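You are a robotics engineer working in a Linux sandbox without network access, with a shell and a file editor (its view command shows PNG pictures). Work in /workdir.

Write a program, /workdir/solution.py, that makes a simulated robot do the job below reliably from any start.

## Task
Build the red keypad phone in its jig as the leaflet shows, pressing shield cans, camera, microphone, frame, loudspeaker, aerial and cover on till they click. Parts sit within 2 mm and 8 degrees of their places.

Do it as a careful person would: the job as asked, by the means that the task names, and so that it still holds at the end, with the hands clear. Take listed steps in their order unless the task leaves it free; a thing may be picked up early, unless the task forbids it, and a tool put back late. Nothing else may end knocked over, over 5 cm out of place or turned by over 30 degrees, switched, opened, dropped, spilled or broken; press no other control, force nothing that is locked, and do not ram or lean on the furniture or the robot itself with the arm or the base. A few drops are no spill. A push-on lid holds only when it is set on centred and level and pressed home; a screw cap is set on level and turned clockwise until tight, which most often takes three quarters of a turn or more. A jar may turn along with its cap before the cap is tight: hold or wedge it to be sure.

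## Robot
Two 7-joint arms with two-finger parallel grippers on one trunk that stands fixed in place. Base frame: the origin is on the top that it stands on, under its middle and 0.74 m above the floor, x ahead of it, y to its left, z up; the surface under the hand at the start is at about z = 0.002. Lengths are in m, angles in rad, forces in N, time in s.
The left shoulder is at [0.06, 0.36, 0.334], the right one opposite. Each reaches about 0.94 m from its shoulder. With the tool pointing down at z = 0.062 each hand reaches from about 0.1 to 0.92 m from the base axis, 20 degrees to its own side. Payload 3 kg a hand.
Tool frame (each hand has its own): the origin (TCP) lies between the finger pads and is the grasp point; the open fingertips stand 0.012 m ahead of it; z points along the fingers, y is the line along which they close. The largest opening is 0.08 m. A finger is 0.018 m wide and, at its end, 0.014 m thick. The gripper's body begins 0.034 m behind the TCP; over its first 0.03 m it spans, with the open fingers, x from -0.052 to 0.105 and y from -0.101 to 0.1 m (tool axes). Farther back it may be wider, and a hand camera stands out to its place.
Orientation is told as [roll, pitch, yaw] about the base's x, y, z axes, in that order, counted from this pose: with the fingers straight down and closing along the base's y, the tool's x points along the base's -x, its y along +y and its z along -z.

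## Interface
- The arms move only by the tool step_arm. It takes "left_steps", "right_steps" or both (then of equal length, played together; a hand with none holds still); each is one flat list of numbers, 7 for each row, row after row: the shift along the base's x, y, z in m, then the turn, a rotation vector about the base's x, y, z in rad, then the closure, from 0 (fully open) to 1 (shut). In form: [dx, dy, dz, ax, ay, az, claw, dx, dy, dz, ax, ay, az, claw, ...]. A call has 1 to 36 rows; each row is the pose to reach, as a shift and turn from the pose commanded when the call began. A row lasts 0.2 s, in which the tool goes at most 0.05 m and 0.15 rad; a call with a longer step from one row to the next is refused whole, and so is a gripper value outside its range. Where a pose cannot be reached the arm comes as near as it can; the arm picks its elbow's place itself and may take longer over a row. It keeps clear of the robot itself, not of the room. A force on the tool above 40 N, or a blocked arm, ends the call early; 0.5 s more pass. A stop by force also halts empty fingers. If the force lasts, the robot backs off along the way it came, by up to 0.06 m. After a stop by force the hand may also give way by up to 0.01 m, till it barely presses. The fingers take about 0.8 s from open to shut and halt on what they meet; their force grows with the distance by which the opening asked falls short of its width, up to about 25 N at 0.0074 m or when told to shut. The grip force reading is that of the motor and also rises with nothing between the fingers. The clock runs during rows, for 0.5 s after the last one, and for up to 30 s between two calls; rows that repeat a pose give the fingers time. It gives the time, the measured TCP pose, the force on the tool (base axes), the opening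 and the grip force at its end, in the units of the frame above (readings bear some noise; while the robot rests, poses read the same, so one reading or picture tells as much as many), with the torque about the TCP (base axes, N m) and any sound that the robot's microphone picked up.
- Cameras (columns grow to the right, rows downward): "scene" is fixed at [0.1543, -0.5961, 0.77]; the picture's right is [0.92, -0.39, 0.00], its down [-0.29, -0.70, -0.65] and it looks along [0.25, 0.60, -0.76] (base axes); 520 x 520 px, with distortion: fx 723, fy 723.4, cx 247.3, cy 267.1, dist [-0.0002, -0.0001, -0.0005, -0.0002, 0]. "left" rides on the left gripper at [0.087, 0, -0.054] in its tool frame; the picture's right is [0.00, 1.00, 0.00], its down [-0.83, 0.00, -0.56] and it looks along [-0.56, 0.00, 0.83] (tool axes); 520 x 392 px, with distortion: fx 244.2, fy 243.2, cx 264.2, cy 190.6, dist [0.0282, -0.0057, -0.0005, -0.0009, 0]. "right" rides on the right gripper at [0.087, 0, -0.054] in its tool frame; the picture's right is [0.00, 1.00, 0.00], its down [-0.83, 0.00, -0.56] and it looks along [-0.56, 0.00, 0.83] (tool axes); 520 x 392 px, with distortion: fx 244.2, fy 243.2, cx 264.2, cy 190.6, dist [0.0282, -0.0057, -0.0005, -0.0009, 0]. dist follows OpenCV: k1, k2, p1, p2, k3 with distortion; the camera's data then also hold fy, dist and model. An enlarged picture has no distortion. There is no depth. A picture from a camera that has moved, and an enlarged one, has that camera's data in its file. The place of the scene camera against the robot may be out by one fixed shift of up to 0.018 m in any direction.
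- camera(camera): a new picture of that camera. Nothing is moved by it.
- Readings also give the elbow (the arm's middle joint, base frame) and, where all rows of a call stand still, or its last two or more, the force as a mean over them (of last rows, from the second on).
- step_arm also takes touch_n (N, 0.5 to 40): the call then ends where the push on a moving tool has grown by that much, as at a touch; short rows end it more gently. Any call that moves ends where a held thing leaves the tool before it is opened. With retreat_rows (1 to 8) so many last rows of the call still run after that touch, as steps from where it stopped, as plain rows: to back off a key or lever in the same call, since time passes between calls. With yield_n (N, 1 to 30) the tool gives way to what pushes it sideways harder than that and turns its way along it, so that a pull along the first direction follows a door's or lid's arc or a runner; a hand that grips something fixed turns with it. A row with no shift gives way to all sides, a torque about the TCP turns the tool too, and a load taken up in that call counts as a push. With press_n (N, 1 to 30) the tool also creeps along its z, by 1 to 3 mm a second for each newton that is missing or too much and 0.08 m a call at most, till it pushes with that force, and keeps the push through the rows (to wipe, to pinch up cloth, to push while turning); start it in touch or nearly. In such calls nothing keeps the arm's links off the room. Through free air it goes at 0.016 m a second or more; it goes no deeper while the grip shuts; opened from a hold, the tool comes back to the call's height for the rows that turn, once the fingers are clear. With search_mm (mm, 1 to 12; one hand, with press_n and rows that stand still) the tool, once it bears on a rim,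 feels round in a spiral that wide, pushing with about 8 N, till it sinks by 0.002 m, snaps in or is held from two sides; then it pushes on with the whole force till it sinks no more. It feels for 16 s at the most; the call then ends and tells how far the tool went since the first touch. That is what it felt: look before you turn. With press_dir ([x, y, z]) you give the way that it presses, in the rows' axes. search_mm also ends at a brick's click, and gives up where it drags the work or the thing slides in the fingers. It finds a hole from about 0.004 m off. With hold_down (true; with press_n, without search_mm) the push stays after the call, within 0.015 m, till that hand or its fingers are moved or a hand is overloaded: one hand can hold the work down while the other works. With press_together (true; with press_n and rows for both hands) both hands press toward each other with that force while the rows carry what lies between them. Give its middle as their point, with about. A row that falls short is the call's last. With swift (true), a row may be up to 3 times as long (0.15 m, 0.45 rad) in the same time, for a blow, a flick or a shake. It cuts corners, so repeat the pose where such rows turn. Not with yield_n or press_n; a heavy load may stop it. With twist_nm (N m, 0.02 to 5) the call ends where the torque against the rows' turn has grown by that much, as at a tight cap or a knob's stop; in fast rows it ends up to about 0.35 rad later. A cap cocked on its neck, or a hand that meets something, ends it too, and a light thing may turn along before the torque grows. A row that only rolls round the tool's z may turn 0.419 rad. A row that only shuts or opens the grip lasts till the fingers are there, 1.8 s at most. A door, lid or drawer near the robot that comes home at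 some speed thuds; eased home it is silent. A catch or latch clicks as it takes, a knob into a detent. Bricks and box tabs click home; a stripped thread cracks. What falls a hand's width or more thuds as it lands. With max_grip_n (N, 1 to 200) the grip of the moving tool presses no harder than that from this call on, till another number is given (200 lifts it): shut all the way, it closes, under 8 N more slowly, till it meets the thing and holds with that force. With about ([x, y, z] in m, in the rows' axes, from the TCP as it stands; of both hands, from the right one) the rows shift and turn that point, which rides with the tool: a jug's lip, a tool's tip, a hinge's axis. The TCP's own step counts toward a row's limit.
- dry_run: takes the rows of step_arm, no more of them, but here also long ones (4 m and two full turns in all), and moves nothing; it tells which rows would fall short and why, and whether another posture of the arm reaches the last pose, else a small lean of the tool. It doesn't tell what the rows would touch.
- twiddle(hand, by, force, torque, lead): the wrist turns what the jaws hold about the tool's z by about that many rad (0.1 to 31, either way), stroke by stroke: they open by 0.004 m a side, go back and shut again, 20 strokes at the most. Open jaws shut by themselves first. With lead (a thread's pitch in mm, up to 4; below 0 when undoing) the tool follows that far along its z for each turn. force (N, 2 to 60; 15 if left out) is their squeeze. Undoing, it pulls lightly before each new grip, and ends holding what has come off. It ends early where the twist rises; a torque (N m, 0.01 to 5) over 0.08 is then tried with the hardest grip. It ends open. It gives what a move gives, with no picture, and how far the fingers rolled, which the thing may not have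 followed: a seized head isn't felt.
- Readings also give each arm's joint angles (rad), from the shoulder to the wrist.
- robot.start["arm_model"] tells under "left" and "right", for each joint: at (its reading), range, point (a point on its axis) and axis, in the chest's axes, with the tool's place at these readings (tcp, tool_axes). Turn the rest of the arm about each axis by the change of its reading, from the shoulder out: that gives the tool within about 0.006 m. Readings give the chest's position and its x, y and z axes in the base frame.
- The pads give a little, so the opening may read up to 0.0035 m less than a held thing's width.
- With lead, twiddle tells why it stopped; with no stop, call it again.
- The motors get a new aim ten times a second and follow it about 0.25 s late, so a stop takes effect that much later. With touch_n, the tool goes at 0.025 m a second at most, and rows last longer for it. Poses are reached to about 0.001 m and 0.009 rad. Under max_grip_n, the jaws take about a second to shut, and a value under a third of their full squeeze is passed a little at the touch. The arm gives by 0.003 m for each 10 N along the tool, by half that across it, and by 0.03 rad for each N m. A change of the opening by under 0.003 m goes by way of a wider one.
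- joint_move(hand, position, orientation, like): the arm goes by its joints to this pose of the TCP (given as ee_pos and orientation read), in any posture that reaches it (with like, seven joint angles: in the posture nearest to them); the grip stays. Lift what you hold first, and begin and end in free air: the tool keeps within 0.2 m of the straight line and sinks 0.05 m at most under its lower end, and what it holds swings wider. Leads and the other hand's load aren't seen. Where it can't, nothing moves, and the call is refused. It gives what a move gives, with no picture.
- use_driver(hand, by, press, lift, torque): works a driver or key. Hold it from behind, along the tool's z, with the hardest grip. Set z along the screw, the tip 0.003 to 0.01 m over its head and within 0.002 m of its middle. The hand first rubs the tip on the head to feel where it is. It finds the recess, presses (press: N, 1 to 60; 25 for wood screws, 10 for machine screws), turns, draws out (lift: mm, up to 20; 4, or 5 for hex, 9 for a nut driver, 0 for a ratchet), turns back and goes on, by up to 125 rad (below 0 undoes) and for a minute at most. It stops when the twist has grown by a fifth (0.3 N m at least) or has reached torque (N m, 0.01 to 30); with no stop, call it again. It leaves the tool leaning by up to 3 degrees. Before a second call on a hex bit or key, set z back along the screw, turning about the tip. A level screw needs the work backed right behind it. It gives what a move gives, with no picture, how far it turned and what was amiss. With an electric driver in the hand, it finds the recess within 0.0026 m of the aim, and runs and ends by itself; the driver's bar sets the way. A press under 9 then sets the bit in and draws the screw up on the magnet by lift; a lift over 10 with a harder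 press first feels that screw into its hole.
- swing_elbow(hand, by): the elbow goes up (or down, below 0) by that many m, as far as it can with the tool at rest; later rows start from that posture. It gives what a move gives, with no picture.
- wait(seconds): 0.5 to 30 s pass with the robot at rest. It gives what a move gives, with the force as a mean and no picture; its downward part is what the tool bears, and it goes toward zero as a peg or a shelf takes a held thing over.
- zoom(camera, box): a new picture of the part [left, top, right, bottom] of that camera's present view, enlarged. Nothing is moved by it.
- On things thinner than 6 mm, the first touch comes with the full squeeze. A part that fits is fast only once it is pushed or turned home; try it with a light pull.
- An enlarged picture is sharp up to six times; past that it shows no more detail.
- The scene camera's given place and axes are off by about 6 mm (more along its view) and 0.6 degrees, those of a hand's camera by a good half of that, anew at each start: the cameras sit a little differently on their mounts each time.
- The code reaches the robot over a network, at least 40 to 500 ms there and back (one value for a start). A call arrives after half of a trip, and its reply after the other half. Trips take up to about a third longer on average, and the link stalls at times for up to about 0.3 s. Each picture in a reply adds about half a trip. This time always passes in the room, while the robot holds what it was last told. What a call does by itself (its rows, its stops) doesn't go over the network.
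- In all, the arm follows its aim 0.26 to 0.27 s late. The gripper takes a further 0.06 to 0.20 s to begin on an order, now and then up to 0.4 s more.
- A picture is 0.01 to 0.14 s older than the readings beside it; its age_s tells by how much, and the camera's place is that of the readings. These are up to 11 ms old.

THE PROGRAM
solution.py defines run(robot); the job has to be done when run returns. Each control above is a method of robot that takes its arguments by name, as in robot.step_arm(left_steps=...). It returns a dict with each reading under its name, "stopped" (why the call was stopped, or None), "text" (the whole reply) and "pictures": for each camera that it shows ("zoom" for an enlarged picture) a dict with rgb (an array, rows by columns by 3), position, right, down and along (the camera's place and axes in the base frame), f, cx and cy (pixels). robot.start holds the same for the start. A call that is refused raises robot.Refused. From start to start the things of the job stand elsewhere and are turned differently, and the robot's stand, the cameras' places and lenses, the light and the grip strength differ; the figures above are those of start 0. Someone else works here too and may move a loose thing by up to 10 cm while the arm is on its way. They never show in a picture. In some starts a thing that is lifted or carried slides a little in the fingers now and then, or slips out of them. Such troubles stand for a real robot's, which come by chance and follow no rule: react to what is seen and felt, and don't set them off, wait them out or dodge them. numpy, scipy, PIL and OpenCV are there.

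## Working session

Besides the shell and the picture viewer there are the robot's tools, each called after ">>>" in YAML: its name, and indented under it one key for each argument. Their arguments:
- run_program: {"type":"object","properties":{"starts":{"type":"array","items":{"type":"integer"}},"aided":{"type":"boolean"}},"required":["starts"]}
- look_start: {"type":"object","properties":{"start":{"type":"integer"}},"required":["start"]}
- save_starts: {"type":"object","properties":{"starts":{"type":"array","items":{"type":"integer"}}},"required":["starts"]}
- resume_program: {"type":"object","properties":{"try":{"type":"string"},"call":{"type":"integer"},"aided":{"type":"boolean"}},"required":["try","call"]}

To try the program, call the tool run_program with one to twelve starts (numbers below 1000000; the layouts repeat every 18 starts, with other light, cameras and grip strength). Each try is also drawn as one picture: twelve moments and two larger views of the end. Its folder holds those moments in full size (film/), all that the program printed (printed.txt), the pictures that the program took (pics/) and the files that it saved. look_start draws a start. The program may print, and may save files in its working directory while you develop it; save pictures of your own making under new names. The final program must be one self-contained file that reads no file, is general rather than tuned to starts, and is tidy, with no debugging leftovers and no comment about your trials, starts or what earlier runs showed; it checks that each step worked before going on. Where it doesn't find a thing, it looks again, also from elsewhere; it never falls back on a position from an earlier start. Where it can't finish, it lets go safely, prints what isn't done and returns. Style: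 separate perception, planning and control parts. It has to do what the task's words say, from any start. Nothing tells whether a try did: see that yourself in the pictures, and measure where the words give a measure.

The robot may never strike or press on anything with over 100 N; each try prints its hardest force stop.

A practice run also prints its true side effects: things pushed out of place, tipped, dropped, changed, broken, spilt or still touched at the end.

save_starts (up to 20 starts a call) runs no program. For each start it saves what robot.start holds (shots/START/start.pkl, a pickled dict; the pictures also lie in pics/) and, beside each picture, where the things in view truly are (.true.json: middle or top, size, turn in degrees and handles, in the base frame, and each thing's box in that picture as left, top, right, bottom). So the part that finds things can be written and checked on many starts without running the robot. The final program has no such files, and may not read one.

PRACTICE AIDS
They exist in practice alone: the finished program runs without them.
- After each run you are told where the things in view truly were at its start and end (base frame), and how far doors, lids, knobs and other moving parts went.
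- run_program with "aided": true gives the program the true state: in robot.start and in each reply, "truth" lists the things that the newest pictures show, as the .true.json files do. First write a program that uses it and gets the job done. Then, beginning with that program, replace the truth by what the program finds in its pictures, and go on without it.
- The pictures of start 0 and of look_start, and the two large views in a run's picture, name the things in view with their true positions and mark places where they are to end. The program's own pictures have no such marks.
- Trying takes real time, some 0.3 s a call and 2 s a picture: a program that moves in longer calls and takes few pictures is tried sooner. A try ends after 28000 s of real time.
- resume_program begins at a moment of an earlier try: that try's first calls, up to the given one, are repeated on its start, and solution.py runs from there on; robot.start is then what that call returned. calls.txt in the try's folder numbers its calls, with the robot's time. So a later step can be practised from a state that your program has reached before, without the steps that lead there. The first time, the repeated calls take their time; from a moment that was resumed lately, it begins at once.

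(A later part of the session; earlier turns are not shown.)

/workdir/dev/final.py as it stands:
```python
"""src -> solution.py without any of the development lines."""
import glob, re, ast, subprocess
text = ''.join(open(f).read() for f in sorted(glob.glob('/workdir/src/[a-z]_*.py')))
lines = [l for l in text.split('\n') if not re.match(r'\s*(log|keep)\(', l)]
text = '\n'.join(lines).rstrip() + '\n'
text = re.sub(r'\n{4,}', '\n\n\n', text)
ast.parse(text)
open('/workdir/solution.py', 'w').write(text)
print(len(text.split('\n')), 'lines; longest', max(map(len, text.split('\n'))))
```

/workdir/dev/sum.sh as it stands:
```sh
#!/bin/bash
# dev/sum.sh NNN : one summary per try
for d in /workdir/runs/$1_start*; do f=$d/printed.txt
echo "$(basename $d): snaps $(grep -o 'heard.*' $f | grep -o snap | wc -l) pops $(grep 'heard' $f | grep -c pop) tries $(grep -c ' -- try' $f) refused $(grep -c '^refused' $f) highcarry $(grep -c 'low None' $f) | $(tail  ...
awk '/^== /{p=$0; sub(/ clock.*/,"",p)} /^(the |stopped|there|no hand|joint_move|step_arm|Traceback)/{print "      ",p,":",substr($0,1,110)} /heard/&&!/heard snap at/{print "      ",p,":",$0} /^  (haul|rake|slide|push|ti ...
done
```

>>> run_program:
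  starts: [52,53,54,55,56,57]
  aided: false

```text
start 52: the program ran to its end; ended at 736 s after 383 calls; force stops 0; side effects: none; picture: runs/065_start52/film.png
truly, at the start (base frame, m): front shell middle [0.546, 0.376, 0.006], turned 118.0 degrees; keypad middle [0.218, 0.165, 0.015], turned -94.0 degrees; display middle [0.228, 0.244, 0.015], turned -101.0 degrees; earpiece middle [0.356, -0.022, 0.015], turned -89.0 degrees; vibration motor middle [0.311, -0.115, 0.015], turned -89.0 degrees; earphone jack middle [0.312, -0.159, 0.016], turned -89.0 degrees; torch module middle [0.261, -0.022, 0.016], turned -89.0 degrees; sim card middle [0.264, -0.148, 0.013], turned -89.0 degrees; phone battery middle [0.504, -0.202, 0.006], turned 3.0 degrees; large shield can middle [0.11, -0.054, 0.001], turned 110.0 degrees; small shield can middle [0.357, -0.116, 0.012], turned -89.0 degrees; phone camera middle [0.358, -0.158, 0.016], turned -89.0 degrees; microphone middle [0.309, -0.019, 0.014], turned -89.0 degrees; inner frame middle [0.456, 0.188, 0.005], turned -23.0 degrees; round loudspeaker middle [0.31, -0.065, 0.016], turned -89.0 degrees; aerial middle [0.263, -0.084, 0.015], turned -89.0 degrees
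truly, at the end (base frame, m): front shell middle [0.315, 0.07, 0.016], turned -90.0 degrees; keypad middle [0.277, 0.07, 0.014], turned -91.0 degrees; display middle [0.333, 0.07, 0.015], turned -91.0 degrees; earpiece middle [0.37, 0.07, 0.015], turned -88.0 degrees; circuit board middle [0.317, 0.149, 0.007], turned -96.0 degrees; vibration motor middle [0.311, -0.115, 0.015], turned -89.0 degrees; earphone jack middle [0.312, -0.159, 0.016], turned -89.0 degrees; torch module middle [0.261, -0.022, 0.016], turned -89.0 degrees; sim card middle [0.264, -0.148, 0.013], turned -89.0 degrees; phone battery middle [0.504, -0.202, 0.006], turned 3.0 degrees; large shield can middle [0.11, -0.054, 0.001], turned 110.0 degrees; small shield can middle [0.357, -0.116, 0.012], turned -89.0 degrees; phone camera middle [0.358, -0.158, 0.016], turned -89.0 degrees; microphone middle [0.309, -0.019, 0.014], turned -89.0 degrees; inner frame middle [0.456, 0.188, 0.005], turned -23.0 degrees; round loudspeaker middle [0.31, -0.065, 0.016], turned -89.0 degrees
99 yaw -95.8 tilt 2.8 
    guise 1 0.43 sup 0.89 like 0.76 marks 0.35 corner 0.94 E 0.36 cred 0.8 316.96 149.14 2.25 yaw 84.2 tilt 2.8 
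   found guise 0 316.98 149.13 4.99 yaw -95.8 tilt 2.8 sup 0.88 like 0.89 | None
  plan circuit board 316.98 149.13 4.99 yaw -95.8 tilt 2.8 aside None
  push None None
  slide to False
there is no way to grip the circuit board
== circuit board clock 619.3
 -- try circuit board None call 364 real 813
  plan circuit board 316.98 149.13 4.99 yaw -95.8 tilt 2.8 aside None
   steep 0.59 -0.01 -0.06 -0.00 yaw -0.0 tilt 0.0
    guise 0 0.59 sup 0.89 like 0.91 marks 0.88 corner 0.95 E 0.82 cred 1.0 317.00 149.18 4.86 yaw -95.8 tilt 2.8 
    guise 1 0.43 sup 0.90 like 0.77 marks 0.35 corner 0.95 E 0.37 cred 0.8 316.98 149.19 2.09 yaw 84.2 tilt 2.7 
   found guise 0 317.00 149.18 4.86 yaw -95.8 tilt 2.8 sup 0.89 like 0.91 | None
  plan circuit board 317.00 149.18 4.86 yaw -95.8 tilt 2.8 aside None
  push None None
  slide to False
there is no way to grip the circuit board
== circuit board clock 648.0
 -- try circuit board None call 370 real 851
  plan circuit board 317.00 149.18 4.86 yaw -95.8 tilt 2.8 aside None
   steep 0.60 0.10 0.38 0.02 yaw -0.0 tilt 2.8
    guise 0 0.60 sup 0.89 like 0.91 marks 0.89 corner 0.95 E 0.82 cred 1.0 317.25 149.07 4.72 yaw -95.8 tilt 2.7 
    guise 1 0.46 sup 0.75 like 0.76 marks 0.35 corner 0.96 E 0.31 cred 0.8 313.73 149.41 2.80 yaw 84.1 tilt 1.2 
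   found guise 0 317.25 149.07 4.72 yaw -95.8 tilt 2.7 sup 0.89 like 0.91 | None
  plan circuit board 317.25 149.07 4.72 yaw -95.8 tilt 2.7 aside None
  push None None
  slide to False
there is no way to grip the circuit board
== circuit board clock 677.0
 -- try circuit board None call 376 real 896
  plan circuit board 317.25 149.07 4.72 yaw -95.8 tilt 2.7 aside None
   steep 0.60 0.01 -0.13 -0.01 yaw 0.0 tilt 0.0
    guise 0 0.60 sup 0.89 like 0.91 marks 0.88 corner 0.95 E 0.82 cred 1.0 317.15 149.02 4.73 yaw -95.8 tilt 2.8 
    guise 1 0.44 sup 0.90 like 0.77 marks 0.35 corner 0.95 E 0.37 cred 0.8 317.10 149.03 2.03 yaw 84.2 tilt 2.7 
   found guise 0 317.15 149.02 4.73 yaw -95.8 tilt 2.8 sup 0.89 like 0.91 | None
  plan circuit board 317.15 149.02 4.73 yaw -95.8 tilt 2.8 aside None
  push None None
  slide to False
there is no way to grip the circuit board
Not fitted: circuit board, small shield can, large shield can, microphone, camera, inner frame, aerial, vibration motor, loudspeaker, SIM card, torch, earphone jack, battery, back cover
clock 736.5

start 53: the program ran to its end; ended at 1154 s after 1016 calls; force stops 0; side effects: none; picture: runs/065_start53/film.png
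truly, at the start (base frame, m): front shell middle [0.481, 0.342, 0.006], turned -144.0 degrees; keypad middle [0.271, 0.149, 0.015], turned -79.0 degrees; display middle [0.261, 0.228, 0.015], turned -86.0 degrees; earpiece middle [0.319, -0.127, 0.015], turned -85.0 degrees; circuit board middle [0.249, 0.309, 0.015], turned -80.0 degrees; vibration motor middle [0.281, -0.223, 0.015], turned -85.0 degrees; earphone jack middle [0.285, -0.267, 0.016], turned -85.0 degrees; torch module middle [0.225, -0.133, 0.016], turned -85.0 degrees; sim card middle [0.236, -0.259, 0.013], turned -85.0 degrees; phone battery middle [0.414, -0.266, 0.006], turned 103.0 degrees; large shield can middle [0.397, -0.163, 0.003], turned 35.0 degrees; small shield can middle [0.327, -0.221, 0.012], turned -85.0 degrees; phone camera middle [0.331, -0.263, 0.016], turned -85.0 degrees; inner frame middle [0.426, 0.106, 0.005], turned 8.0 degrees; round loudspeaker middle [0.277, -0.173, 0.016], turned -85.0 degrees; aerial middle [0.231, -0.195, 0.015], turned -85.0 degrees
truly, at the end (base frame, m): front shell middle [0.315, 0.02, 0.016], turned -90.0 degrees; back cover middle [0.315, 0.02, 0.025], turned -90.0 degrees; microscope head middle [0.315, -0.735, 0.054], turned -6.0 degrees; gooseneck light middle [0.275, -0.454, 0.048], turned -90.0 degrees; microscope base middle [0.345, -0.595, 0.019], turned -90.0 degrees; pillar middle [0.395, -0.445, 0.086], turned -90.0 degrees; gooseneck light middle [0.335, -0.454, 0.048], turned -90.0 degrees
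05] sup 0.73 F -1.0
   held [-0.   -0.01  0.11] [ 0.16 -0.66 -0.11] sup 0.72 w 12.60
    low 2 floor 48
   held [-0.    0.02 -0.01] [ 0.09  2.32 -0.11] sup 0.79 w 12.60
   release at [0.   0.   3.36] F -0.7
   host inner frame -0.46 0.23 16.10 yaw -0.2 tilt 0.0
   host front shell -0.33 0.06 10.00 yaw 0.0 tilt 0.0 sup 0.72 vis 0.23
   RESULT earphone jack [0.02 0.02 0.23] [-0.41  1.05 -0.56] misfit 0.11 0.34 sup 0.82 like 1.00 marks 0.77 | None
== battery clock 1037.5
 -- try battery None call 908 real 999
  plan battery 413.14 -265.77 2.00 yaw 103.0 tilt 0.0 direct ('left', 0, 'cost 0.3 open 45 turn 0', '0.00 0.00 15.60 yaw -90.0 tilt 0.0')
   steep 0.60 -0.05 -0.64 0.00 yaw -0.2 tilt 0.0
   found guise 0 413.70 -265.65 2.29 yaw 102.9 tilt 0.3 sup 0.82 like 0.95 | None
  plan battery 413.98 -265.59 2.00 yaw 103.0 tilt 0.0 direct ('left', 0, 'cost 0.3 open 45 turn 0', '0.00 0.00 15.60 yaw -90.0 tilt 0.0')
   before grip [ 0.12 -0.22 -0.1 ] sup 0.80 F -0.2
   held [-0.2  -0.6  -0.45] [ 0.   -0.15 -0.21] sup 0.79 w 39.40
    low None floor 48
    low 1 floor 48
   held [-0.1   0.53  0.36] [0.16 0.06 0.13] sup 0.72 w 39.40
   release at [ 0.   -0.    0.18] F -0.3
   host inner frame -0.08 0.18 16.10 yaw -0.4 tilt 0.0
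   host front shell -0.08 0.10 10.00 yaw 0.0 tilt 0.0 sup 0.84 vis 0.13
   RESULT battery [0.18 0.49 0.69] [ 0.34  0.13 -0.12] misfit 0.54 0.90 sup 0.82 like 0.95 marks 0.86 | None
== back cover clock 1087.4
 -- try back cover None call 953 real 1040
  plan back cover 450.95 -86.98 2.00 yaw -0.1 tilt 0.0 direct ('left', 0, 'cost 2.5 open 59 turn 0', '0.00 0.00 16.30 yaw -90.0 tilt 0.0')
   steep 0.73 -0.36 0.39 0.00 yaw -0.1 tilt 0.0
   found guise 0 450.55 -86.36 1.64 yaw -0.2 tilt 0.4 sup 0.89 like 1.00 | None
  plan back cover 450.56 -86.20 2.00 yaw -0.2 tilt 0.0 direct ('left', 0, 'cost 2.5 open 59 turn 0', '0.00 0.00 16.30 yaw -90.0 tilt 0.0')
   before grip [ 0.19 -0.07  0.06] sup 0.90 F 3.6
   held [-0.62 -0.33  0.04] [ 0.01  0.5  -0.55] sup 0.81 w 53.70
    low 1 floor 50
   held [ 0.29 -0.51 -0.45] [-0.24  0.09  0.56] sup 0.81 w 53.70
   release at [-0.  0.  0.] F 0.4
   RESULT back cover [ 0.58 -0.22  0.56] [ 0.2   1.56 -0.42] misfit 1.01 1.49 sup 0.89 like 0.95 marks 0.91 | None
    press z 32.50 F -0.7
    press z 32.20 F 2.8
      heard snap at call 1004 step_arm
    press z 31.00 F 0.6
   RESULT back cover [ 0.48 -0.39 -0.55] [ 0.19  0.19 -0.42] misfit 0.89 -0.26 sup 0.85 like 0.98 marks 0.91 | None
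The phone is built.
clock 1153.9

start 54: the program ran to its end; ended at 1078 s after 1090 calls; force stops 0; side effects: none; picture: runs/065_start54/film.png
truly, at the start (base frame, m): front shell middle [0.536, 0.316, 0.006], turned -115.0 degrees; keypad middle [0.234, 0.167, 0.015], turned -111.0 degrees; display middle [0.267, 0.24, 0.015], turned -118.0 degrees; earpiece middle [0.33, -0.062, 0.015], turned -91.0 degrees; circuit board middle [0.3, 0.315, 0.015], turned -112.0 degrees; vibration motor middle [0.282, -0.153, 0.015], turned -91.0 degrees; earphone jack middle [0.281, -0.197, 0.016], turned -91.0 degrees; torch module middle [0.236, -0.058, 0.016], turned -91.0 degrees; sim card middle [0.234, -0.184, 0.013], turned -91.0 degrees; phone battery middle [0.421, -0.308, 0.006], turned 176.0 degrees; large shield can middle [0.353, -0.277, 0.003], turned -134.0 degrees; small shield can middle [0.328, -0.156, 0.012], turned -91.0 degrees; phone camera middle [0.327, -0.198, 0.016], turned -91.0 degrees; inner frame middle [0.44, 0.156, 0.005], turned -2.0 degrees; round loudspeaker middle [0.283, -0.103, 0.016], turned -91.0 degrees; aerial middle [0.235, -0.12, 0.015], turned -91.0 degrees
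truly, at the end (base frame, m): front shell middle [0.315, 0.02, 0.016], turned -90.0 degrees; inner frame middle [0.315, 0.02, 0.022], turned -90.0 degrees; back cover middle [0.315, 0.02, 0.025], turned -90.0 degrees; microscope head middle [0.315, -0.735, 0.054], turned -6.0 degrees; gooseneck light middle [0.275, -0.453, 0.048], turned -90.0 degrees; microscope base middle [0.345, -0.595, 0.019], turned -90.0 degrees; pillar middle [0.395, -0.445, 0.086], turned -90.0 degrees; gooseneck light middle [0.335, -0.453, 0.048], turned -90.0 degrees
ike 0.95 | None
  plan battery 421.10 -309.20 2.00 yaw 175.5 tilt 0.0 direct ('left', 0, 'cost 1.4 open 45 turn 0', '0.00 0.00 15.60 yaw 90.0 tilt 0.0')
   before grip [-0.25 -0.1   0.28] sup 0.84 F 1.2
   held [ 0.16  0.67 -0.41] [ 0.67 -0.05  0.06] sup 0.84 w 39.50
    low 2 floor 48
   held [-0.04  0.23 -0.24] [0.16 0.2  0.05] sup 0.83 w 39.50
   release at [ 0. -0.  0.] F 1.4
   host inner frame 0.48 -0.63 16.10 yaw -0.0 tilt 0.0
   host front shell 0.50 -0.51 10.00 yaw -0.0 tilt 0.0 sup 0.84 vis 0.17
   RESULT battery [0.1  0.63 0.21] [ 0.87 -0.21 -0.13] misfit 0.62 0.69 sup 0.87 like 0.96 marks 0.93 | None
== back cover clock 1001.1
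 -- try back cover None call 1026 real 998
  plan back cover 446.18 -96.43 2.00 yaw -38.8 tilt 0.0 direct ('left', 0, 'cost 0.3 open 59 turn 0', '0.00 0.00 16.30 yaw -90.0 tilt 0.0')
   steep 0.67 0.11 0.82 0.00 yaw -0.3 tilt 0.0
   found guise 0 446.80 -95.80 2.15 yaw -39.1 tilt 0.2 sup 0.94 like 0.96 | None
  plan back cover 446.71 -95.90 2.00 yaw -39.1 tilt 0.0 direct ('left', 0, 'cost 0.4 open 59 turn 0', '0.00 0.00 16.30 yaw -90.0 tilt 0.0')
   before grip [ 0.26 -0.11  0.16] sup 0.90 F -0.6
the back cover is not in the fingers
== back cover clock 1025.3
 -- try back cover None call 1043 real 1012
  plan back cover 446.71 -95.90 2.00 yaw -39.1 tilt 0.0 direct ('left', 0, 'cost 1.7 open 59 turn 0', '0.00 -15.00 16.30 yaw 90.0 tilt 0.0')
   steep 0.83 2.42 -0.74 -0.00 yaw 1.3 tilt 0.0
    guise 0 0.83 sup 0.89 like 0.99 marks 0.83 corner 0.99 E 1.07 cred 1.0 448.14 -97.98 2.22 yaw -37.9 tilt 0.3 
    guise 1 0.76 sup 0.94 like 0.97 marks 0.35 corner 0.99 E 0.67 cred 0.8 448.16 -97.91 1.35 yaw -37.9 tilt 0.2 
   found guise 0 448.14 -97.98 2.22 yaw -37.9 tilt 0.3 sup 0.89 like 0.99 | None
  plan back cover 448.29 -97.72 2.00 yaw -37.8 tilt 0.0 direct ('left', 0, 'cost 1.8 open 59 turn 0', '0.00 -15.00 16.30 yaw 90.0 tilt 0.0')
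   before grip [-0.09  0.07  0.17] sup 0.78 F -0.5
   held [-0.05  0.63 -0.46] [0.39 0.32 0.13] sup 0.78 w 53.70
    low 1 floor 50
   held [ 0.15 -0.18  0.07] [-0.05 -0.53 -0.25] sup 0.75 w 53.70
   release at [0. 0. 0.] F 1.9
   RESULT back cover [ 0.18 -0.16  0.7 ] [ 0.44 -0.1   0.07] misfit 0.31 1.23 sup 0.86 like 0.99 marks 0.83 | None
    press z 32.20 F -1.1
    press z 31.80 F 2.5
      heard snap at call 1082 step_arm
    press z 30.90 F 3.1
   RESULT back cover [ 0.28 -0.22 -0.47] [ 0.15 -0.11  0.06] misfit 0.39 -0.25 sup 0.86 like 0.98 marks 0.93 | None
The phone is built.
clock 1077.5

start 55: the program ran to its end; ended at 1423 s after 1001 calls; force stops 0; side effects: none; picture: runs/065_start55/film.png
truly, at the start (base frame, m): front shell middle [0.519, 0.314, 0.006], turned 101.0 degrees; keypad middle [0.148, 0.08, 0.015], turned -116.0 degrees; display middle [0.188, 0.15, 0.014], turned -123.0 degrees; earpiece middle [0.356, -0.1, 0.015], turned -89.0 degrees; circuit board middle [0.228, 0.222, 0.015], turned -117.0 degrees; vibration motor middle [0.311, -0.192, 0.015], turned -89.0 degrees; earphone jack middle [0.311, -0.236, 0.016], turned -89.0 degrees; torch module middle [0.262, -0.099, 0.016], turned -89.0 degrees; sim card middle [0.261, -0.226, 0.016], turned -87.0 degrees; phone battery middle [0.144, -0.096, 0.004], turned 80.0 degrees; large shield can middle [0.246, -0.237, 0.01], turned 130.0 degrees; small shield can middle [0.357, -0.194, 0.012], turned -89.0 degrees; phone camera middle [0.357, -0.236, 0.016], turned -89.0 degrees; inner frame middle [0.453, 0.111, 0.005], turned 149.0 degrees; round loudspeaker middle [0.31, -0.142, 0.016], turned -89.0 degrees; aerial middle [0.262, -0.161, 0.015],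 turned -89.0 degrees
truly, at the end (base frame, m): front shell middle [0.315, 0.02, 0.016], turned -90.0 degrees; inner frame middle [0.315, 0.02, 0.022], turned -90.0 degrees; back cover middle [0.315, 0.02, 0.025], turned -90.0 degrees; microscope head middle [0.315, -0.735, 0.054], turned -6.0 degrees; gooseneck light middle [0.275, -0.453, 0.048], turned -90.0 degrees; microscope base middle [0.345, -0.595, 0.019], turned -90.0 degrees; pillar middle [0.395, -0.445, 0.086], turned -90.0 degrees; gooseneck light middle [0.335, -0.453, 0.048], turned -90.0 degrees
p [-0.01  0.21 -0.08] sup 0.79 F 0.1
   held [0.   0.02 0.44] [-1.13 -1.7   0.  ] sup 0.71 w 6.60
    low 3 floor 48
   held [ 0.01  0.03 -0.04] [-0.23  0.11  0.06] sup 0.74 w 6.60
   release at [-0.   -0.    0.69] F 0.8
   host inner frame 0.24 0.45 16.10 yaw 0.2 tilt 0.0
   host front shell 0.55 -0.17 10.00 yaw 0.2 tilt 0.0 sup 0.76 vis 0.10
   RESULT earphone jack [-0.08 -0.54  0.47] [-0.31  0.2   0.  ] misfit 0.53 0.52 sup 0.67 like 0.99 marks 0.50 | None
== battery clock 1287.1
 -- try battery None call 900 real 1128
  plan battery 144.54 -95.76 2.00 yaw 79.8 tilt 0.0 direct ('left', 0, 'cost 3.7 open 45 turn 0', '0.00 0.00 15.60 yaw 90.0 tilt 0.0')
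   steep 0.53 -0.57 -0.42 -0.00 yaw -0.1 tilt 0.0
   found guise 0 143.50 -96.07 -0.39 yaw 79.8 tilt 0.5 sup 0.85 like 0.95 | None
  plan battery 143.94 -96.07 -0.00 yaw 79.8 tilt 0.0 direct ('left', 0, 'cost 3.8 open 45 turn 0', '0.00 0.00 15.60 yaw 90.0 tilt 0.0')
   before grip [-0.44  0.32 -0.03] sup 0.73 F 0.0
   held [ 0.25  0.57 -0.2 ] [ 0.41 -0.23 -0.1 ] sup 0.71 w 38.90
    low None floor 49
    low 6 floor 49
   held [ 0.11 -0.62  0.39] [0.05 0.41 0.4 ] sup 0.81 w 38.90
   release at [-0. -0.  0.] F 0.0
   host inner frame 0.32 -0.75 16.10 yaw 0.1 tilt 0.0
   host front shell 0.27 -0.48 10.00 yaw -0.2 tilt 0.0 sup 0.79 vis 0.17
   RESULT battery [-0.19  0.05  0.27] [ 0.2   0.68 -0.03] misfit 0.17 0.60 sup 0.84 like 0.95 marks 0.78 | None
== back cover clock 1345.6
 -- try back cover None call 941 real 1174
  plan back cover 452.89 -52.73 2.00 yaw 14.2 tilt 0.0 direct ('left', 0, 'cost 1.3 open 59 turn 0', '0.00 0.00 16.30 yaw -90.0 tilt 0.0')
   steep 0.68 0.13 0.20 0.00 yaw -0.1 tilt 0.0
   found guise 0 453.01 -52.38 1.91 yaw 14.0 tilt 0.3 sup 0.88 like 0.99 | None
  plan back cover 453.02 -52.34 2.00 yaw 14.0 tilt 0.0 direct ('left', 0, 'cost 1.3 open 59 turn 0', '0.00 0.00 16.30 yaw -90.0 tilt 0.0')
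   before grip [-0.06 -0.02 -0.09] sup 0.87 F -0.1
   held [ 0.56 -0.31 -0.28] [-0.13 -0.01  0.3 ] sup 0.81 w 53.70
    low 1 floor 50
   held [-0.26 -0.55 -0.48] [-0.17  0.51 -0.07] sup 0.77 w 53.70
   release at [0. 0. 0.] F 0.5
   RESULT back cover [-0.1   0.25  0.11] [ 0.43  1.9  -0.22] misfit 0.35 1.45 sup 0.85 like 0.92 marks 0.85 | None
    press z 32.20 F 0.4
    press z 32.10 F 2.4
      heard snap at call 993 step_arm
    press z 31.10 F 2.5
   RESULT back cover [-0.4   0.22  0.04] [-0.53  0.25 -0.6 ] misfit 0.82 0.72 sup 0.81 like 0.92 marks 0.88 | None
The phone is built.
clock 1422.6

start 56: the program ran to its end; ended at 971 s after 912 calls; force stops 0; side effects: none; picture: runs/065_start56/film.png
truly, at the start (base frame, m): front shell middle [0.45, 0.524, 0.004], turned 90.0 degrees; keypad middle [0.308, 0.24, 0.015], turned -87.0 degrees; display middle [0.308, 0.32, 0.015], turned -94.0 degrees; earpiece middle [0.291, 0.003, 0.015], turned -91.0 degrees; circuit board middle [0.308, 0.402, 0.015], turned -88.0 degrees; vibration motor middle [0.243, -0.088, 0.015], turned -91.0 degrees; earphone jack middle [0.243, -0.132, 0.016], turned -91.0 degrees; torch module middle [0.197, 0.006, 0.016], turned -91.0 degrees; sim card middle [0.195, -0.12, 0.013], turned -91.0 degrees; phone battery middle [0.405, -0.091, 0.006], turned 70.0 degrees; large shield can middle [0.375, 0.2, 0.006], turned 179.0 degrees; small shield can middle [0.289, -0.091, 0.012], turned -91.0 degrees; phone camera middle [0.289, -0.133, 0.016], turned -91.0 degrees; inner frame middle [0.443, 0.187, 0.005], turned -15.0 degrees; round loudspeaker middle [0.244, -0.039, 0.016], turned -91.0 degrees; aerial middle [0.196, -0.056, 0.015], turned -91.0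 degrees
truly, at the end (base frame, m): front shell middle [0.315, 0.12, 0.016], turned -90.0 degrees; inner frame middle [0.315, 0.12, 0.022], turned -90.0 degrees; back cover middle [0.315, 0.12, 0.025], turned -90.0 degrees; microscope head middle [0.315, -0.635, 0.054], turned -6.0 degrees; focus bracket middle [0.36, -0.756, 0.025], turned -84.0 degrees
0
    low None floor 50
    low 1 floor 50
      stopped stopped (left hand): the held thing left the tool; the commanded pose is now the measured one at call 820 joint_move
stopped (left hand): the held thing left the tool; the commanded pose is now the measured one
== battery clock 879.0
 -- try battery None call 822 real 909
  plan battery 380.38 -41.67 2.00 yaw 119.5 tilt 0.0 direct ('left', 0, 'cost 0.9 open 45 turn 0', '0.00 0.00 15.60 yaw 90.0 tilt 0.0')
   steep 0.26 -47.43 3.31 -0.00 yaw -29.8 tilt 0.0
    guise 0 0.63 sup 0.80 like 0.95 marks 0.91 corner 0.57 E 0.48 cred 1.0 400.98 -84.42 2.64 yaw 89.5 tilt 0.9 
    guise 1 0.52 sup 0.81 like 0.82 marks 0.35 corner 0.56 E 0.23 cred 0.8 401.20 -84.36 2.38 yaw -90.1 tilt 1.9 
   found guise 0 400.98 -84.42 2.64 yaw 89.5 tilt 0.9 sup 0.80 like 0.95 | None
  plan battery 400.37 -84.73 2.00 yaw 89.6 tilt 0.0 direct ('left', 0, 'cost 1.0 open 45 turn 0', '0.00 0.00 15.60 yaw 90.0 tilt 0.0')
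   before grip [0.41 0.04 0.2 ] sup 0.79 F -0.8
   held [-0.46  0.21 -0.26] [0.53 0.07 0.1 ] sup 0.89 w 39.10
    low 1 floor 49
   held [-0.05 -0.52  0.4 ] [-0.38 -0.22 -0.4 ] sup 0.84 w 39.10
   release at [0. 0. 0.] F 0.3
   host inner frame -0.15 -0.95 16.10 yaw -0.4 tilt 0.0
   host front shell -0.11 -0.48 10.00 yaw 0.2 tilt 0.0 sup 0.80 vis 0.17
   RESULT battery [-0.23  0.7   0.37] [ 0.37  0.14 -0.07] misfit 0.74 0.59 sup 0.85 like 0.95 marks 0.95 | None
== back cover clock 912.6
 -- try back cover None call 857 real 937
  plan back cover 431.48 28.67 2.00 yaw -5.0 tilt 0.0 direct ('left', 0, 'cost 1.6 open 59 turn 0', '0.00 0.00 16.30 yaw -90.0 tilt 0.0')
   steep 0.79 0.86 0.11 0.00 yaw -0.0 tilt 0.0
   found guise 0 432.23 28.82 2.08 yaw -5.0 tilt 0.6 sup 0.93 like 0.99 | None
  plan back cover 432.18 28.61 2.00 yaw -5.0 tilt 0.0 direct ('left', 0, 'cost 1.7 open 59 turn 0', '0.00 0.00 16.30 yaw -90.0 tilt 0.0')
   before grip [-0.01  0.07  0.02] sup 0.89 F 0.0
   held [ 0.37  0.02 -0.06] [0.   0.05 0.21] sup 0.82 w 53.70
    low 1 floor 50
   held [-0.03 -0.22 -0.18] [-0.09  0.04 -0.02] sup 0.80 w 53.70
   release at [ 0. -0.  0.] F -0.3
   RESULT back cover [-0.24  0.52  0.6 ] [ 0.2   1.4  -0.29] misfit 0.68 1.46 sup 0.89 like 0.96 marks 0.92 | None
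    press z 32.20 F -0.5
    press z 32.00 F 1.8
      heard snap at call 904 step_arm
    press z 31.00 F 3.4
   RESULT back cover [ 0.1   0.54 -0.24] [-0.09  0.28 -0.54] misfit 0.88 -0.02 sup 0.87 like 0.95 marks 0.93 | None
The phone is built.
clock 971.1

start 57: the program ran to its end; ended at 1583 s after 1109 calls; force stops 0; side effects: none; picture: runs/065_start57/film.png
truly, at the start (base frame, m): front shell middle [0.453, 0.382, 0.006], turned 11.0 degrees; keypad middle [0.282, 0.15, 0.015], turned -60.0 degrees; display middle [0.245, 0.221, 0.015], turned -67.0 degrees; earpiece middle [0.302, -0.124, 0.015], turned -85.0 degrees; circuit board middle [0.208, 0.294, 0.015], turned -61.0 degrees; vibration motor middle [0.264, -0.22, 0.015], turned -85.0 degrees; earphone jack middle [0.267, -0.264, 0.016], turned -85.0 degrees; torch module middle [0.208, -0.13, 0.016], turned -85.0 degrees; sim card middle [0.218, -0.256, 0.013], turned -85.0 degrees; phone battery middle [0.152, -0.051, 0.004], turned 109.0 degrees; large shield can middle [0.473, 0.094, 0.007], turned -105.0 degrees; small shield can middle [0.31, -0.218, 0.012], turned -85.0 degrees; phone camera middle [0.313, -0.26, 0.016], turned -85.0 degrees; microphone middle [0.256, -0.124, 0.014], turned -85.0 degrees; inner frame middle [0.469, 0.106, 0.005], turned -3.0 degrees; round loudspeaker middle [0.259, -0.17, 0.016], turned -85.0 degrees
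truly, at the end (base frame, m): front shell middle [0.315, 0.02, 0.016], turned -90.0 degrees; inner frame middle [0.315, 0.02, 0.022], turned -90.0 degrees; back cover middle [0.315, 0.02, 0.025], turned -90.0 degrees; pillar middle [0.395, -0.445, 0.086], turned -90.0 degrees; gooseneck light middle [0.335, -0.454, 0.048], turned -90.0 degrees; gooseneck light middle [0.275, -0.454, 0.048], turned -90.0 degrees; microscope base middle [0.345, -0.595, 0.019], turned -90.0 degrees; peg rack middle [0.335, -0.445, 0.013], turned -90.0 degrees; microscope head middle [0.315, -0.735, 0.054], turned -6.0 degrees; eyecup middle [0.485, -0.505, 0.012], turned -90.0 degrees; clamp knob middle [0.365, -0.35, 0.014], turned -90.0 degrees
  before grip [ 0.47 -0.2  -0.03] sup 0.77 F 0.8
   held [ 0.02 -0.21  0.81] [-2.23  1.13  0.04] sup 0.75 w 12.50
    low 4 floor 48
   held [ 0.03  0.02 -0.06] [0.16 1.77 0.07] sup 0.81 w 12.50
   release at [ 0.  -0.   3.8] F -0.5
   host inner frame 0.36 -0.24 16.10 yaw -0.4 tilt 0.0
   host front shell 0.37 -1.01 10.00 yaw -0.3 tilt 0.0 sup 0.76 vis 0.24
   RESULT earphone jack [-0.39  0.13  0.13] [-0.22  1.33  0.99] misfit 0.42 0.23 sup 0.85 like 1.00 marks 0.76 | None
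== battery clock 1428.1
 -- try battery None call 988 real 1252
  plan battery 152.55 -50.08 2.00 yaw 109.2 tilt 0.0 direct ('left', 0, 'cost 8.4 open 45 turn 0', '0.00 0.00 15.60 yaw 90.0 tilt 0.0')
   steep 0.64 -1.02 0.31 -0.00 yaw 0.1 tilt 0.0
   found guise 0 151.58 -51.64 0.17 yaw 109.3 tilt 0.4 sup 0.84 like 0.96 | None
  plan battery 151.44 -51.97 -0.00 yaw 109.4 tilt 0.0 direct ('left', 0, 'cost 10.6 open 45 turn 0', '0.00 2.96 17.09 yaw 90.0 tilt 17.2')
   before grip [0.23 0.91 0.15] sup 0.82 F -0.9
   held [-0.4   0.05  0.03] [0.03 0.06 0.2 ] sup 0.73 w 39.40
    low 10 floor 50
   held [-0.07 -1.06  0.15] [ 0.34 -0.26 -0.12] sup 0.83 w 39.40
   release at [-0.    0.    0.37] F 0.5
   host inner frame 0.16 -0.64 16.10 yaw -0.1 tilt 0.0
   host front shell 0.15 -0.48 10.00 yaw -0.0 tilt 0.0 sup 0.79 vis 0.17
   RESULT battery [0.04 0.75 0.32] [ 0.58 -0.24 -0.27] misfit 0.79 0.67 sup 0.86 like 0.95 marks 0.95 | None
== back cover clock 1501.1
 -- try back cover None call 1045 real 1317
  plan back cover 395.52 -175.37 2.00 yaw -5.4 tilt 0.0 direct ('left', 0, 'cost 0.3 open 59 turn 0', '0.00 0.00 16.30 yaw -90.0 tilt 0.0')
   steep 0.69 -0.78 -0.44 -0.00 yaw -0.4 tilt 0.0
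   found guise 0 394.74 -175.73 1.56 yaw -5.8 tilt 0.2 sup 0.94 like 0.92 | None
  plan back cover 394.84 -175.50 2.00 yaw -5.8 tilt 0.0 direct ('left', 0, 'cost 0.3 open 59 turn 0', '0.00 0.00 16.30 yaw -90.0 tilt 0.0')
   before grip [ 0.04 -0.34  0.08] sup 0.89 F 0.5
   held [-0.13 -0.11 -0.03] [-0.21  0.62 -0.28] sup 0.83 w 53.60
    low 1 floor 50
   held [ 0.3  -0.24 -0.27] [-0.05 -0.27  0.32] sup 0.86 w 53.60
   release at [0. 0. 0.] F 0.5
   RESULT back cover [0.29 0.13 0.6 ] [-0.12  0.63  0.15] misfit 0.46 1.02 sup 0.92 like 0.96 marks 0.93 | None
    press z 32.00 F 1.3
    press z 32.00 F 1.3
      heard snap at call 1100 step_arm
    press z 30.90 F 2.4
   RESULT back cover [ 0.25  0.46 -0.17] [0.1  0.06 0.1 ] misfit 0.58 -0.04 sup 0.86 like 0.94 marks 0.94 | None
The phone is built.
clock 1582.7
```

```bash
cd /workdir; dev/sum.sh 065 12; grep -n "circuit board" runs/065_start52/printed.txt | head -40
```

```text
065_start52: snaps 0 pops 0 tries 20 refused 0 highcarry 1 | Not fitted: circuit board, small shield can, large shield can, microphone, camera, inner f
      1        == circuit board : stopped (right hand): the held thing left the tool; the commanded pose is now the measured one
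      1        == circuit board : the circuit board has not gone into its place
      1        == circuit board :   push 224.00 112.29 24.95 yaw 128.1 tilt 0.0 [39.34 30.86  0.  ]
      1        == circuit board :   push None None
      1        == circuit board :   slide to False
      1        == circuit board : there is no way to grip the circuit board
      1        == circuit board :   push None None
      1        == circuit board :   slide to False
      1        == circuit board : there is no way to grip the circuit board
      1        == circuit board :   push None None
      1        == circuit board :   slide to False
      1        == circuit board : there is no way to grip the circuit board
065_start53: snaps 8 pops 0 tries 20 refused 4 highcarry 3 | The phone is built. clock 1153.9 
      1        == inner frame : stopped (left hand): the held thing left the tool; the commanded pose is now the measured one
065_start54: snaps 8 pops 0 tries 22 refused 0 highcarry 0 | The phone is built. clock 1077.5 
      1        == front shell : the left hand does not get there
      1        == back cover : the back cover is not in the fingers
065_start55: snaps 8 pops 0 tries 24 refused 0 highcarry 2 | The phone is built. clock 1422.6 
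      1        == circuit board : stopped (right hand): the held thing left the tool; the commanded pose is now the measured one
      1        == circuit board : the circuit board has not gone into its place
      1        == circuit board : the circuit board is not in the fingers
      1        == large shield can : the fingers meet something beside the SIM card
065_start56: snaps 8 pops 0 tries 19 refused 0 highcarry 2 | The phone is built. clock 971.1 
      1        == battery : stopped (left hand): the held thing left the tool; the commanded pose is now the measured one
065_start57: snaps 8 pops 0 tries 25 refused 1 highcarry 3 | The phone is built. clock 1582.7 
      1        == circuit board :   haul None [ 29.2  -13.08   0.  ]
      1        == large shield can :   slide to 469.33 86.15 5.80 yaw -173.6 tilt 0.0
      1        == large shield can :   slide to 468.30 85.38 5.80 yaw -155.8 tilt 0.0
      1        == microphone : the microphone has not gone into its place
      1        == microphone :   slide to False
      1        == microphone :   push None None
      1        == microphone : there is no way to grip the microphone
55:== circuit board clock 284.1
56: -- try circuit board None call 260 real 343
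57:  plan circuit board 238.67 324.51 13.10 yaw -95.4 tilt 0.0 direct ('right', 0, 'cost 5.7 open 55 turn 0', '0.00 15.00 11.80 yaw -90.0 tilt 0.0')
60:  plan circuit board 238.30 325.64 13.10 yaw -95.1 tilt 0.0 direct ('right', 0, 'cost 5.7 open 55 turn 0', '0.00 15.00 11.80 yaw -90.0 tilt 0.0')
66:== circuit board clock 310.0
67: -- try circuit board None call 282 real 368
68:   RESULT circuit board [ 1.84 -1.89 -9.17] [-6.3   5.44 -9.22] misfit 0.00 0.00 sup 0.36 like 0.27 marks 0.10 | None
69:the circuit board has not gone into its place
70:== circuit board clock 314.5
71: -- try circuit board None call 288 real 374
72:  plan circuit board 315.08 70.14 17.00 yaw -90.3 tilt 0.0 aside None
77:  plan circuit board 302.50 135.71 9.55 yaw -96.9 tilt 6.6 aside None
81:== circuit board clock 343.3
82: -- try circuit board None call 301 real 405
83:  plan circuit board 341.84 166.57 9.55 yaw -96.9 tilt 6.6 direct ('right', 0, 'cost 2.2 open 55 turn 0', '0.00 0.00 11.80 yaw 90.0 tilt 0.0')
88:  plan circuit board 317.13 148.99 4.46 yaw -95.8 tilt 2.6 aside None
91:there is no way to grip the circuit board
92:== circuit board clock 353.4
93: -- try circuit board None call 310 real 443
94:  plan circuit board 317.13 148.99 4.46 yaw -95.8 tilt 2.6 aside None
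99:  plan circuit board 317.10 149.14 4.86 yaw -95.8 tilt 2.8 aside None
102:there is no way to grip the circuit board
103:== circuit board clock 386.4
104: -- try circuit board None call 316 real 488
105:  plan circuit board 317.10 149.14 4.86 yaw -95.8 tilt 2.8 aside None
110:  plan circuit board 317.38 149.15 4.57 yaw -95.8 tilt 2.6 aside None
113:there is no way to grip the circuit board
114:== circuit board clock 416.3
115: -- try circuit board None call 322 real 529
116:  plan circuit board 317.38 149.15 4.57 yaw -95.8 tilt 2.6 aside None
121:  plan circuit board 317.19 148.97 4.47 yaw -95.8 tilt 2.6 aside None
124:there is no way to grip the circuit board
125:== circuit board clock 444.6
126: -- try circuit board None call 328 real 568
127:  plan circuit board 317.19 148.97 4.47 yaw -95.8 tilt 2.6 aside None
132:  plan circuit board 317.05 149.19 4.87 yaw -95.8 tilt 2.8 aside None
135:there is no way to grip the circuit board
136:== circuit board clock 470.9
137: -- try circuit board None call 334 real 609
138:  plan circuit board 317.05 149.19 4.87 yaw -95.8 tilt 2.8 aside None
```

View /workdir/runs/065_start52/film.png

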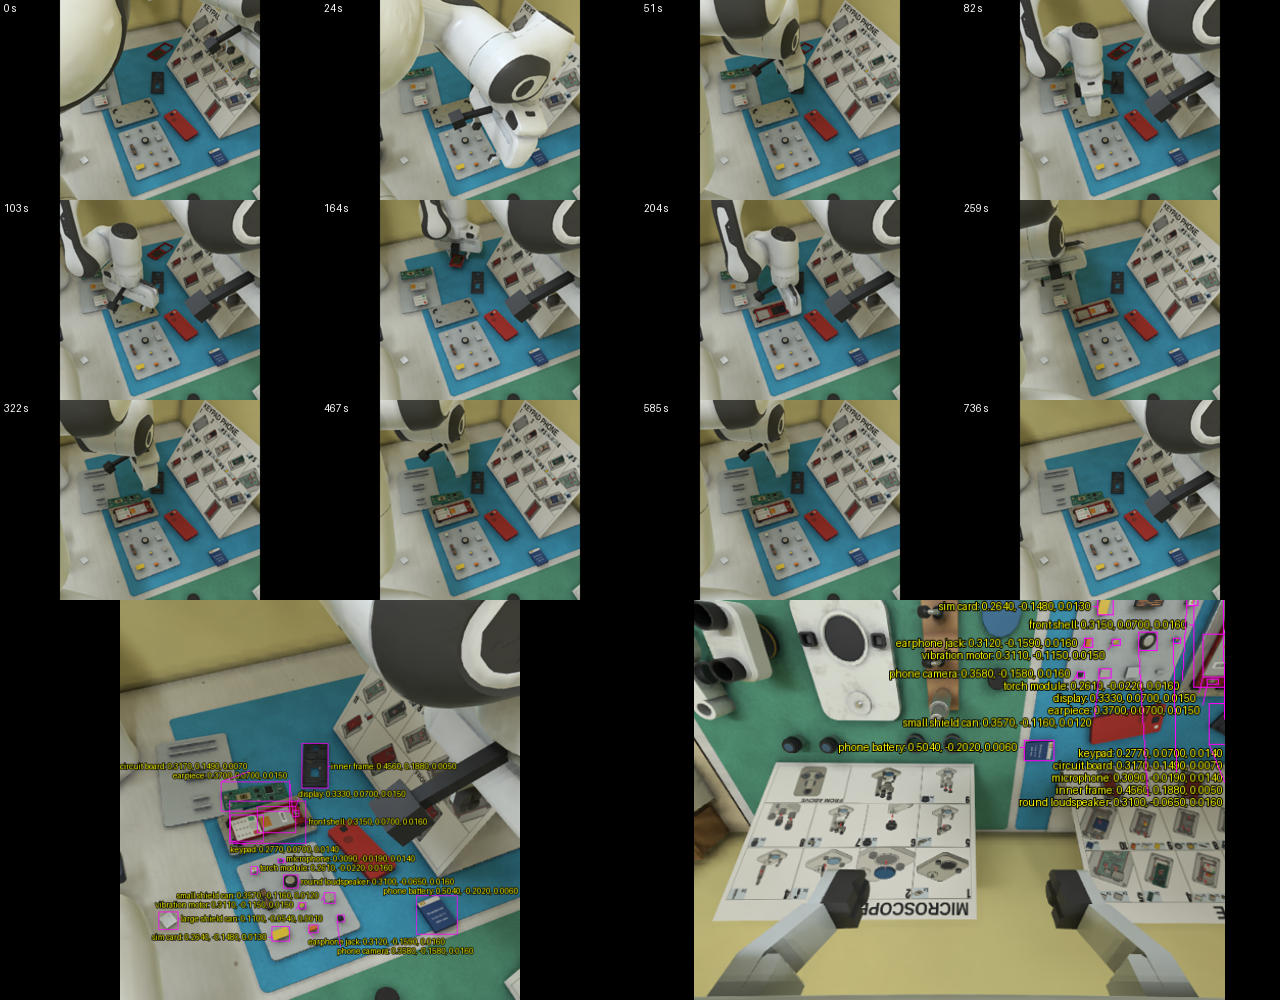

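```bash
cd /workdir; sed -n 55,103p runs/065_start52/printed.txt | cut -c1-200; ls runs/065_start52/ | head -60; cat dev/off.py; cat tmp/t22.py; grep -n "^def " dev/lib.py; sed -n '/def board_model/,/^def /p' src/b_models.py
```

```text
== circuit board clock 284.1
 -- try circuit board None call 260 real 343
  plan circuit board 238.67 324.51 13.10 yaw -95.4 tilt 0.0 direct ('right', 0, 'cost 5.7 open 55 turn 0', '0.00 15.00 11.80 yaw -90.0 tilt 0.0')
   steep 0.71 -1.20 -0.81 -0.00 yaw 0.3 tilt 0.0
   found guise 0 237.77 325.75 12.65 yaw -95.1 tilt 0.1 sup 0.87 like 0.94 | None
  plan circuit board 238.30 325.64 13.10 yaw -95.1 tilt 0.0 direct ('right', 0, 'cost 5.7 open 55 turn 0', '0.00 15.00 11.80 yaw -90.0 tilt 0.0')
   before grip [ 0.11 -0.73 -0.19] sup 0.82 F -0.5
   held [-0.57 -0.19  0.13] [0.03 0.41 0.19] sup 0.84 w 49.20
    low 2 floor 37
      stopped stopped (right hand): the held thing left the tool; the commanded pose is now the measured one at call 280 joint_move
stopped (right hand): the held thing left the tool; the commanded pose is now the measured one
== circuit board clock 310.0
 -- try circuit board None call 282 real 368
   RESULT circuit board [ 1.84 -1.89 -9.17] [-6.3   5.44 -9.22] misfit 0.00 0.00 sup 0.36 like 0.27 marks 0.10 | None
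the circuit board has not gone into its place
== circuit board clock 314.5
 -- try circuit board None call 288 real 374
  plan circuit board 315.08 70.14 17.00 yaw -90.3 tilt 0.0 aside None
   steep 0.17 -64.28 -15.26 -0.00 yaw -5.7 tilt 0.0
    guise 0 0.29 sup 0.89 like 0.90 marks 0.88 corner 0.98 E 0.58 cred 1.0 302.50 135.71 9.55 yaw -96.9 tilt 6.6 
    guise 1 0.24 sup 0.77 like 0.75 marks 0.35 corner 1.00 E 0.24 cred 0.8 306.29 135.07 6.29 yaw 83.8 tilt 5.9 
   found guise 0 302.50 135.71 9.55 yaw -96.9 tilt 6.6 sup 0.89 like 0.90 | None
  plan circuit board 302.50 135.71 9.55 yaw -96.9 tilt 6.6 aside None
  push 224.00 112.29 24.95 yaw 128.1 tilt 0.0 [39.34 30.86  0.  ]
    touch z 11.90 F 0.4
    drag z 8.40 F 1.3
== circuit board clock 343.3
 -- try circuit board None call 301 real 405
  plan circuit board 341.84 166.57 9.55 yaw -96.9 tilt 6.6 direct ('right', 0, 'cost 2.2 open 55 turn 0', '0.00 0.00 11.80 yaw 90.0 tilt 0.0')
   steep 0.30 19.61 -24.13 -1.95 yaw 1.6 tilt 6.6
    guise 0 0.32 sup 0.88 like 0.91 marks 0.88 corner 0.96 E 0.60 cred 1.0 317.13 148.99 4.46 yaw -95.8 tilt 2.6 
    guise 1 0.21 sup 0.62 like 0.74 marks 0.35 corner 0.87 E 0.00 cred 0.8 339.62 146.71 1.27 yaw 84.3 tilt 1.5 
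   found guise 0 317.13 148.99 4.46 yaw -95.8 tilt 2.6 sup 0.88 like 0.91 | None
  plan circuit board 317.13 148.99 4.46 yaw -95.8 tilt 2.6 aside None
  push None None
  slide to False
there is no way to grip the circuit board
== circuit board clock 353.4
 -- try circuit board None call 310 real 443
  plan circuit board 317.13 148.99 4.46 yaw -95.8 tilt 2.6 aside None
   steep 0.61 -0.10 -0.02 -0.00 yaw 0.0 tilt 0.0
    guise 0 0.61 sup 0.88 like 0.91 marks 0.88 corner 0.96 E 0.83 cred 1.0 317.10 149.14 4.86 yaw -95.8 tilt 2.8 
    guise 1 0.45 sup 0.89 like 0.77 marks 0.35 corner 0.96 E 0.38 cred 0.8 317.08 149.14 2.06 yaw 84.2 tilt 2.7 
   found guise 0 317.10 149.14 4.86 yaw -95.8 tilt 2.8 sup 0.88 like 0.91 | None
  plan circuit board 317.10 149.14 4.86 yaw -95.8 tilt 2.8 aside None
  push None None
  slide to False
there is no way to grip the circuit board
== circuit board clock 386.4
001_calibration_right.pkl
002_calibration_left.pkl
003_found_front_shell.pkl
004_held_front_shell.pkl
005_held_front_shell.pkl
006_set_front_shell.pkl
007_found_earpiece.pkl
008_held_earpiece.pkl
009_held_earpiece.pkl
010_set_earpiece.pkl
011_found_display.pkl
012_held_display.pkl
013_held_display.pkl
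014_set_display.pkl
015_found_keypad.pkl
016_held_keypad.pkl
017_held_keypad.pkl
018_set_keypad.pkl
019_found_circuit_board.pkl
020_held_circuit_board.pkl
021_set_circuit_board.pkl
022_steep_circuit_board.pkl
023_found_circuit_board.pkl
024_found_circuit_board.pkl
025_found_circuit_board.pkl
026_found_circuit_board.pkl
027_found_circuit_board.pkl
028_found_circuit_board.pkl
029_found_circuit_board.pkl
030_found_circuit_board.pkl
031_found_circuit_board.pkl
032_found_circuit_board.pkl
033_found_circuit_board.pkl
034_found_circuit_board.pkl
035_found_circuit_board.pkl
036_found_circuit_board.pkl
calls.txt
film
film.png
pics
printed.txt
solution.py
state_0115.pk
state_0152.pk
state_0187.pk
state_0227.pk
state_0260.pk
state_0282.pk
state_0288.pk
state_0301.pk
state_0310.pk
state_0316.pk
state_0322.pk
state_0328.pk
state_0334.pk
state_0340.pk
state_0346.pk
state_0352.pk
state_0358.pk
state_0364.pk
# offline: restore a checkpoint
exec(open('/workdir/dev/lib.py').read())
exec(open('/workdir/dev/devrun.py').read())
def state(k,which=-1):
    fs=sorted(glob.glob(f'/workdir/runs/03[46]_start{k}/state_*.pk'))+sorted(glob.glob(f'/workdir/runs/039_start{k}/state_*.pk'))
    return restore(fs[which]) if fs else None
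import sys; sys.path.insert(0,'/workdir/dev')
from lib import *
import glob
ims=[]
for f in sys.argv[2:]:
    d=kept(f)
    for i in eval(sys.argv[1]):
        im=rgb(d['views'][i],1).copy(); im=cv2.resize(im,(390,294),interpolation=cv2.INTER_AREA)
        cv2.putText(im,f.split('/')[-1][4:-4],(5,15),0,.5,(255,255,0),1); ims.append(im)
while len(ims)%4: ims.append(0*ims[0])
cv2.imwrite('/workdir/tmp/a.png',np.vstack([np.hstack(ims[i:i+4]) for i in range(0,len(ims),4)])[...,::-1])
8:def eye0():
10:def loadview(f,eye,bias=(-1.04,-.63,-.15,1.08e-3,.69e-3,-.21e-3)):
14:def rgb(v,g=1): return (255*(np.clip(np.exp(v.image)-20,0,255)/255)**(1/g)).astype('u1')
15:def overlay(v,items,g=1,cover=()):
21:def desc(T): return '%.2f %.2f %.2f yaw %.1f tilt %.1f'%(*T[:3,3],np.degrees(yaw_of(T)),np.degrees(tilt_of(T)))
22:def loadv2(f,eye):
24:def ortho(v,T,x0,x1,y0,y1,z,res=.1):
27:def log(*a,**k): print(*a,**k)
29:def survey(k):
35:def sheet_rgb(sh,g=1): 
37:def truth_poses(s):
44:def keep(*a,**k): pass
45:def kept(f):
def board_model():
    chips = [(-9, 29, 17.7, 13.5, 2.4), (13.5, 29, 8.5, 6.4, 2.4), (-12, 6, 9.2, 9.2, 1.7), (3, 7, 6.2, 7.2, 1.7),
             (-16, -44, 6.1, 6.1, 1.7)]
    contacts = [Patch(box(x, y, 1.3, 4.2), 3.5, GOLD) for x in (-2.5, 0, 2.5) for y in (-18.3, -25.3)]
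    return Model(
        [Patch(box(0, 0, 50, 124, 3), 1.0, GREEN, foot=0)]
        + pocket(box(0, 50, 11.4, 11.4, 1.8), box(0, 50, 8.9, 8.9, 0.6), 3.6, 1.0, STEEL, GREEN)
        + pocket(box(14, -53, 9.8, 9.8, 2.2), box(14, -53, 7.5, 7.5, 1.2), 2.5, 1.0, STEEL, GREEN)
        + [Patch(box(-9, 29, 22.1, 18, 1), 2.3, STEEL), Patch(box(-9, 29, 20.6, 16.4, 0.4), 1, GREEN, lip=2.7),
           Patch(box(13.5, 29, 13.1, 10.9, 1), 2.3, STEEL), Patch(box(13.5, 29, 11.6, 9.4, 0.4), 1, GREEN, lip=2.7)]
        + [Patch(box(x, y, w, h), z, CHIP) for x, y, w, h, z in chips]
        + [Patch(box(15, 4.1, 4, 6), 2.1, STEEL), Patch(box(-6.1, -54.9, 8, 6), 2.8, STEEL),
           Patch(box(0, -21.8, 17, 27, 0.5), 3.3, STEEL), Patch(box(0, -21.8, 10.9, 12.8), 3.45, CHIP)] + contacts)


def can_model(width, length, height):
```

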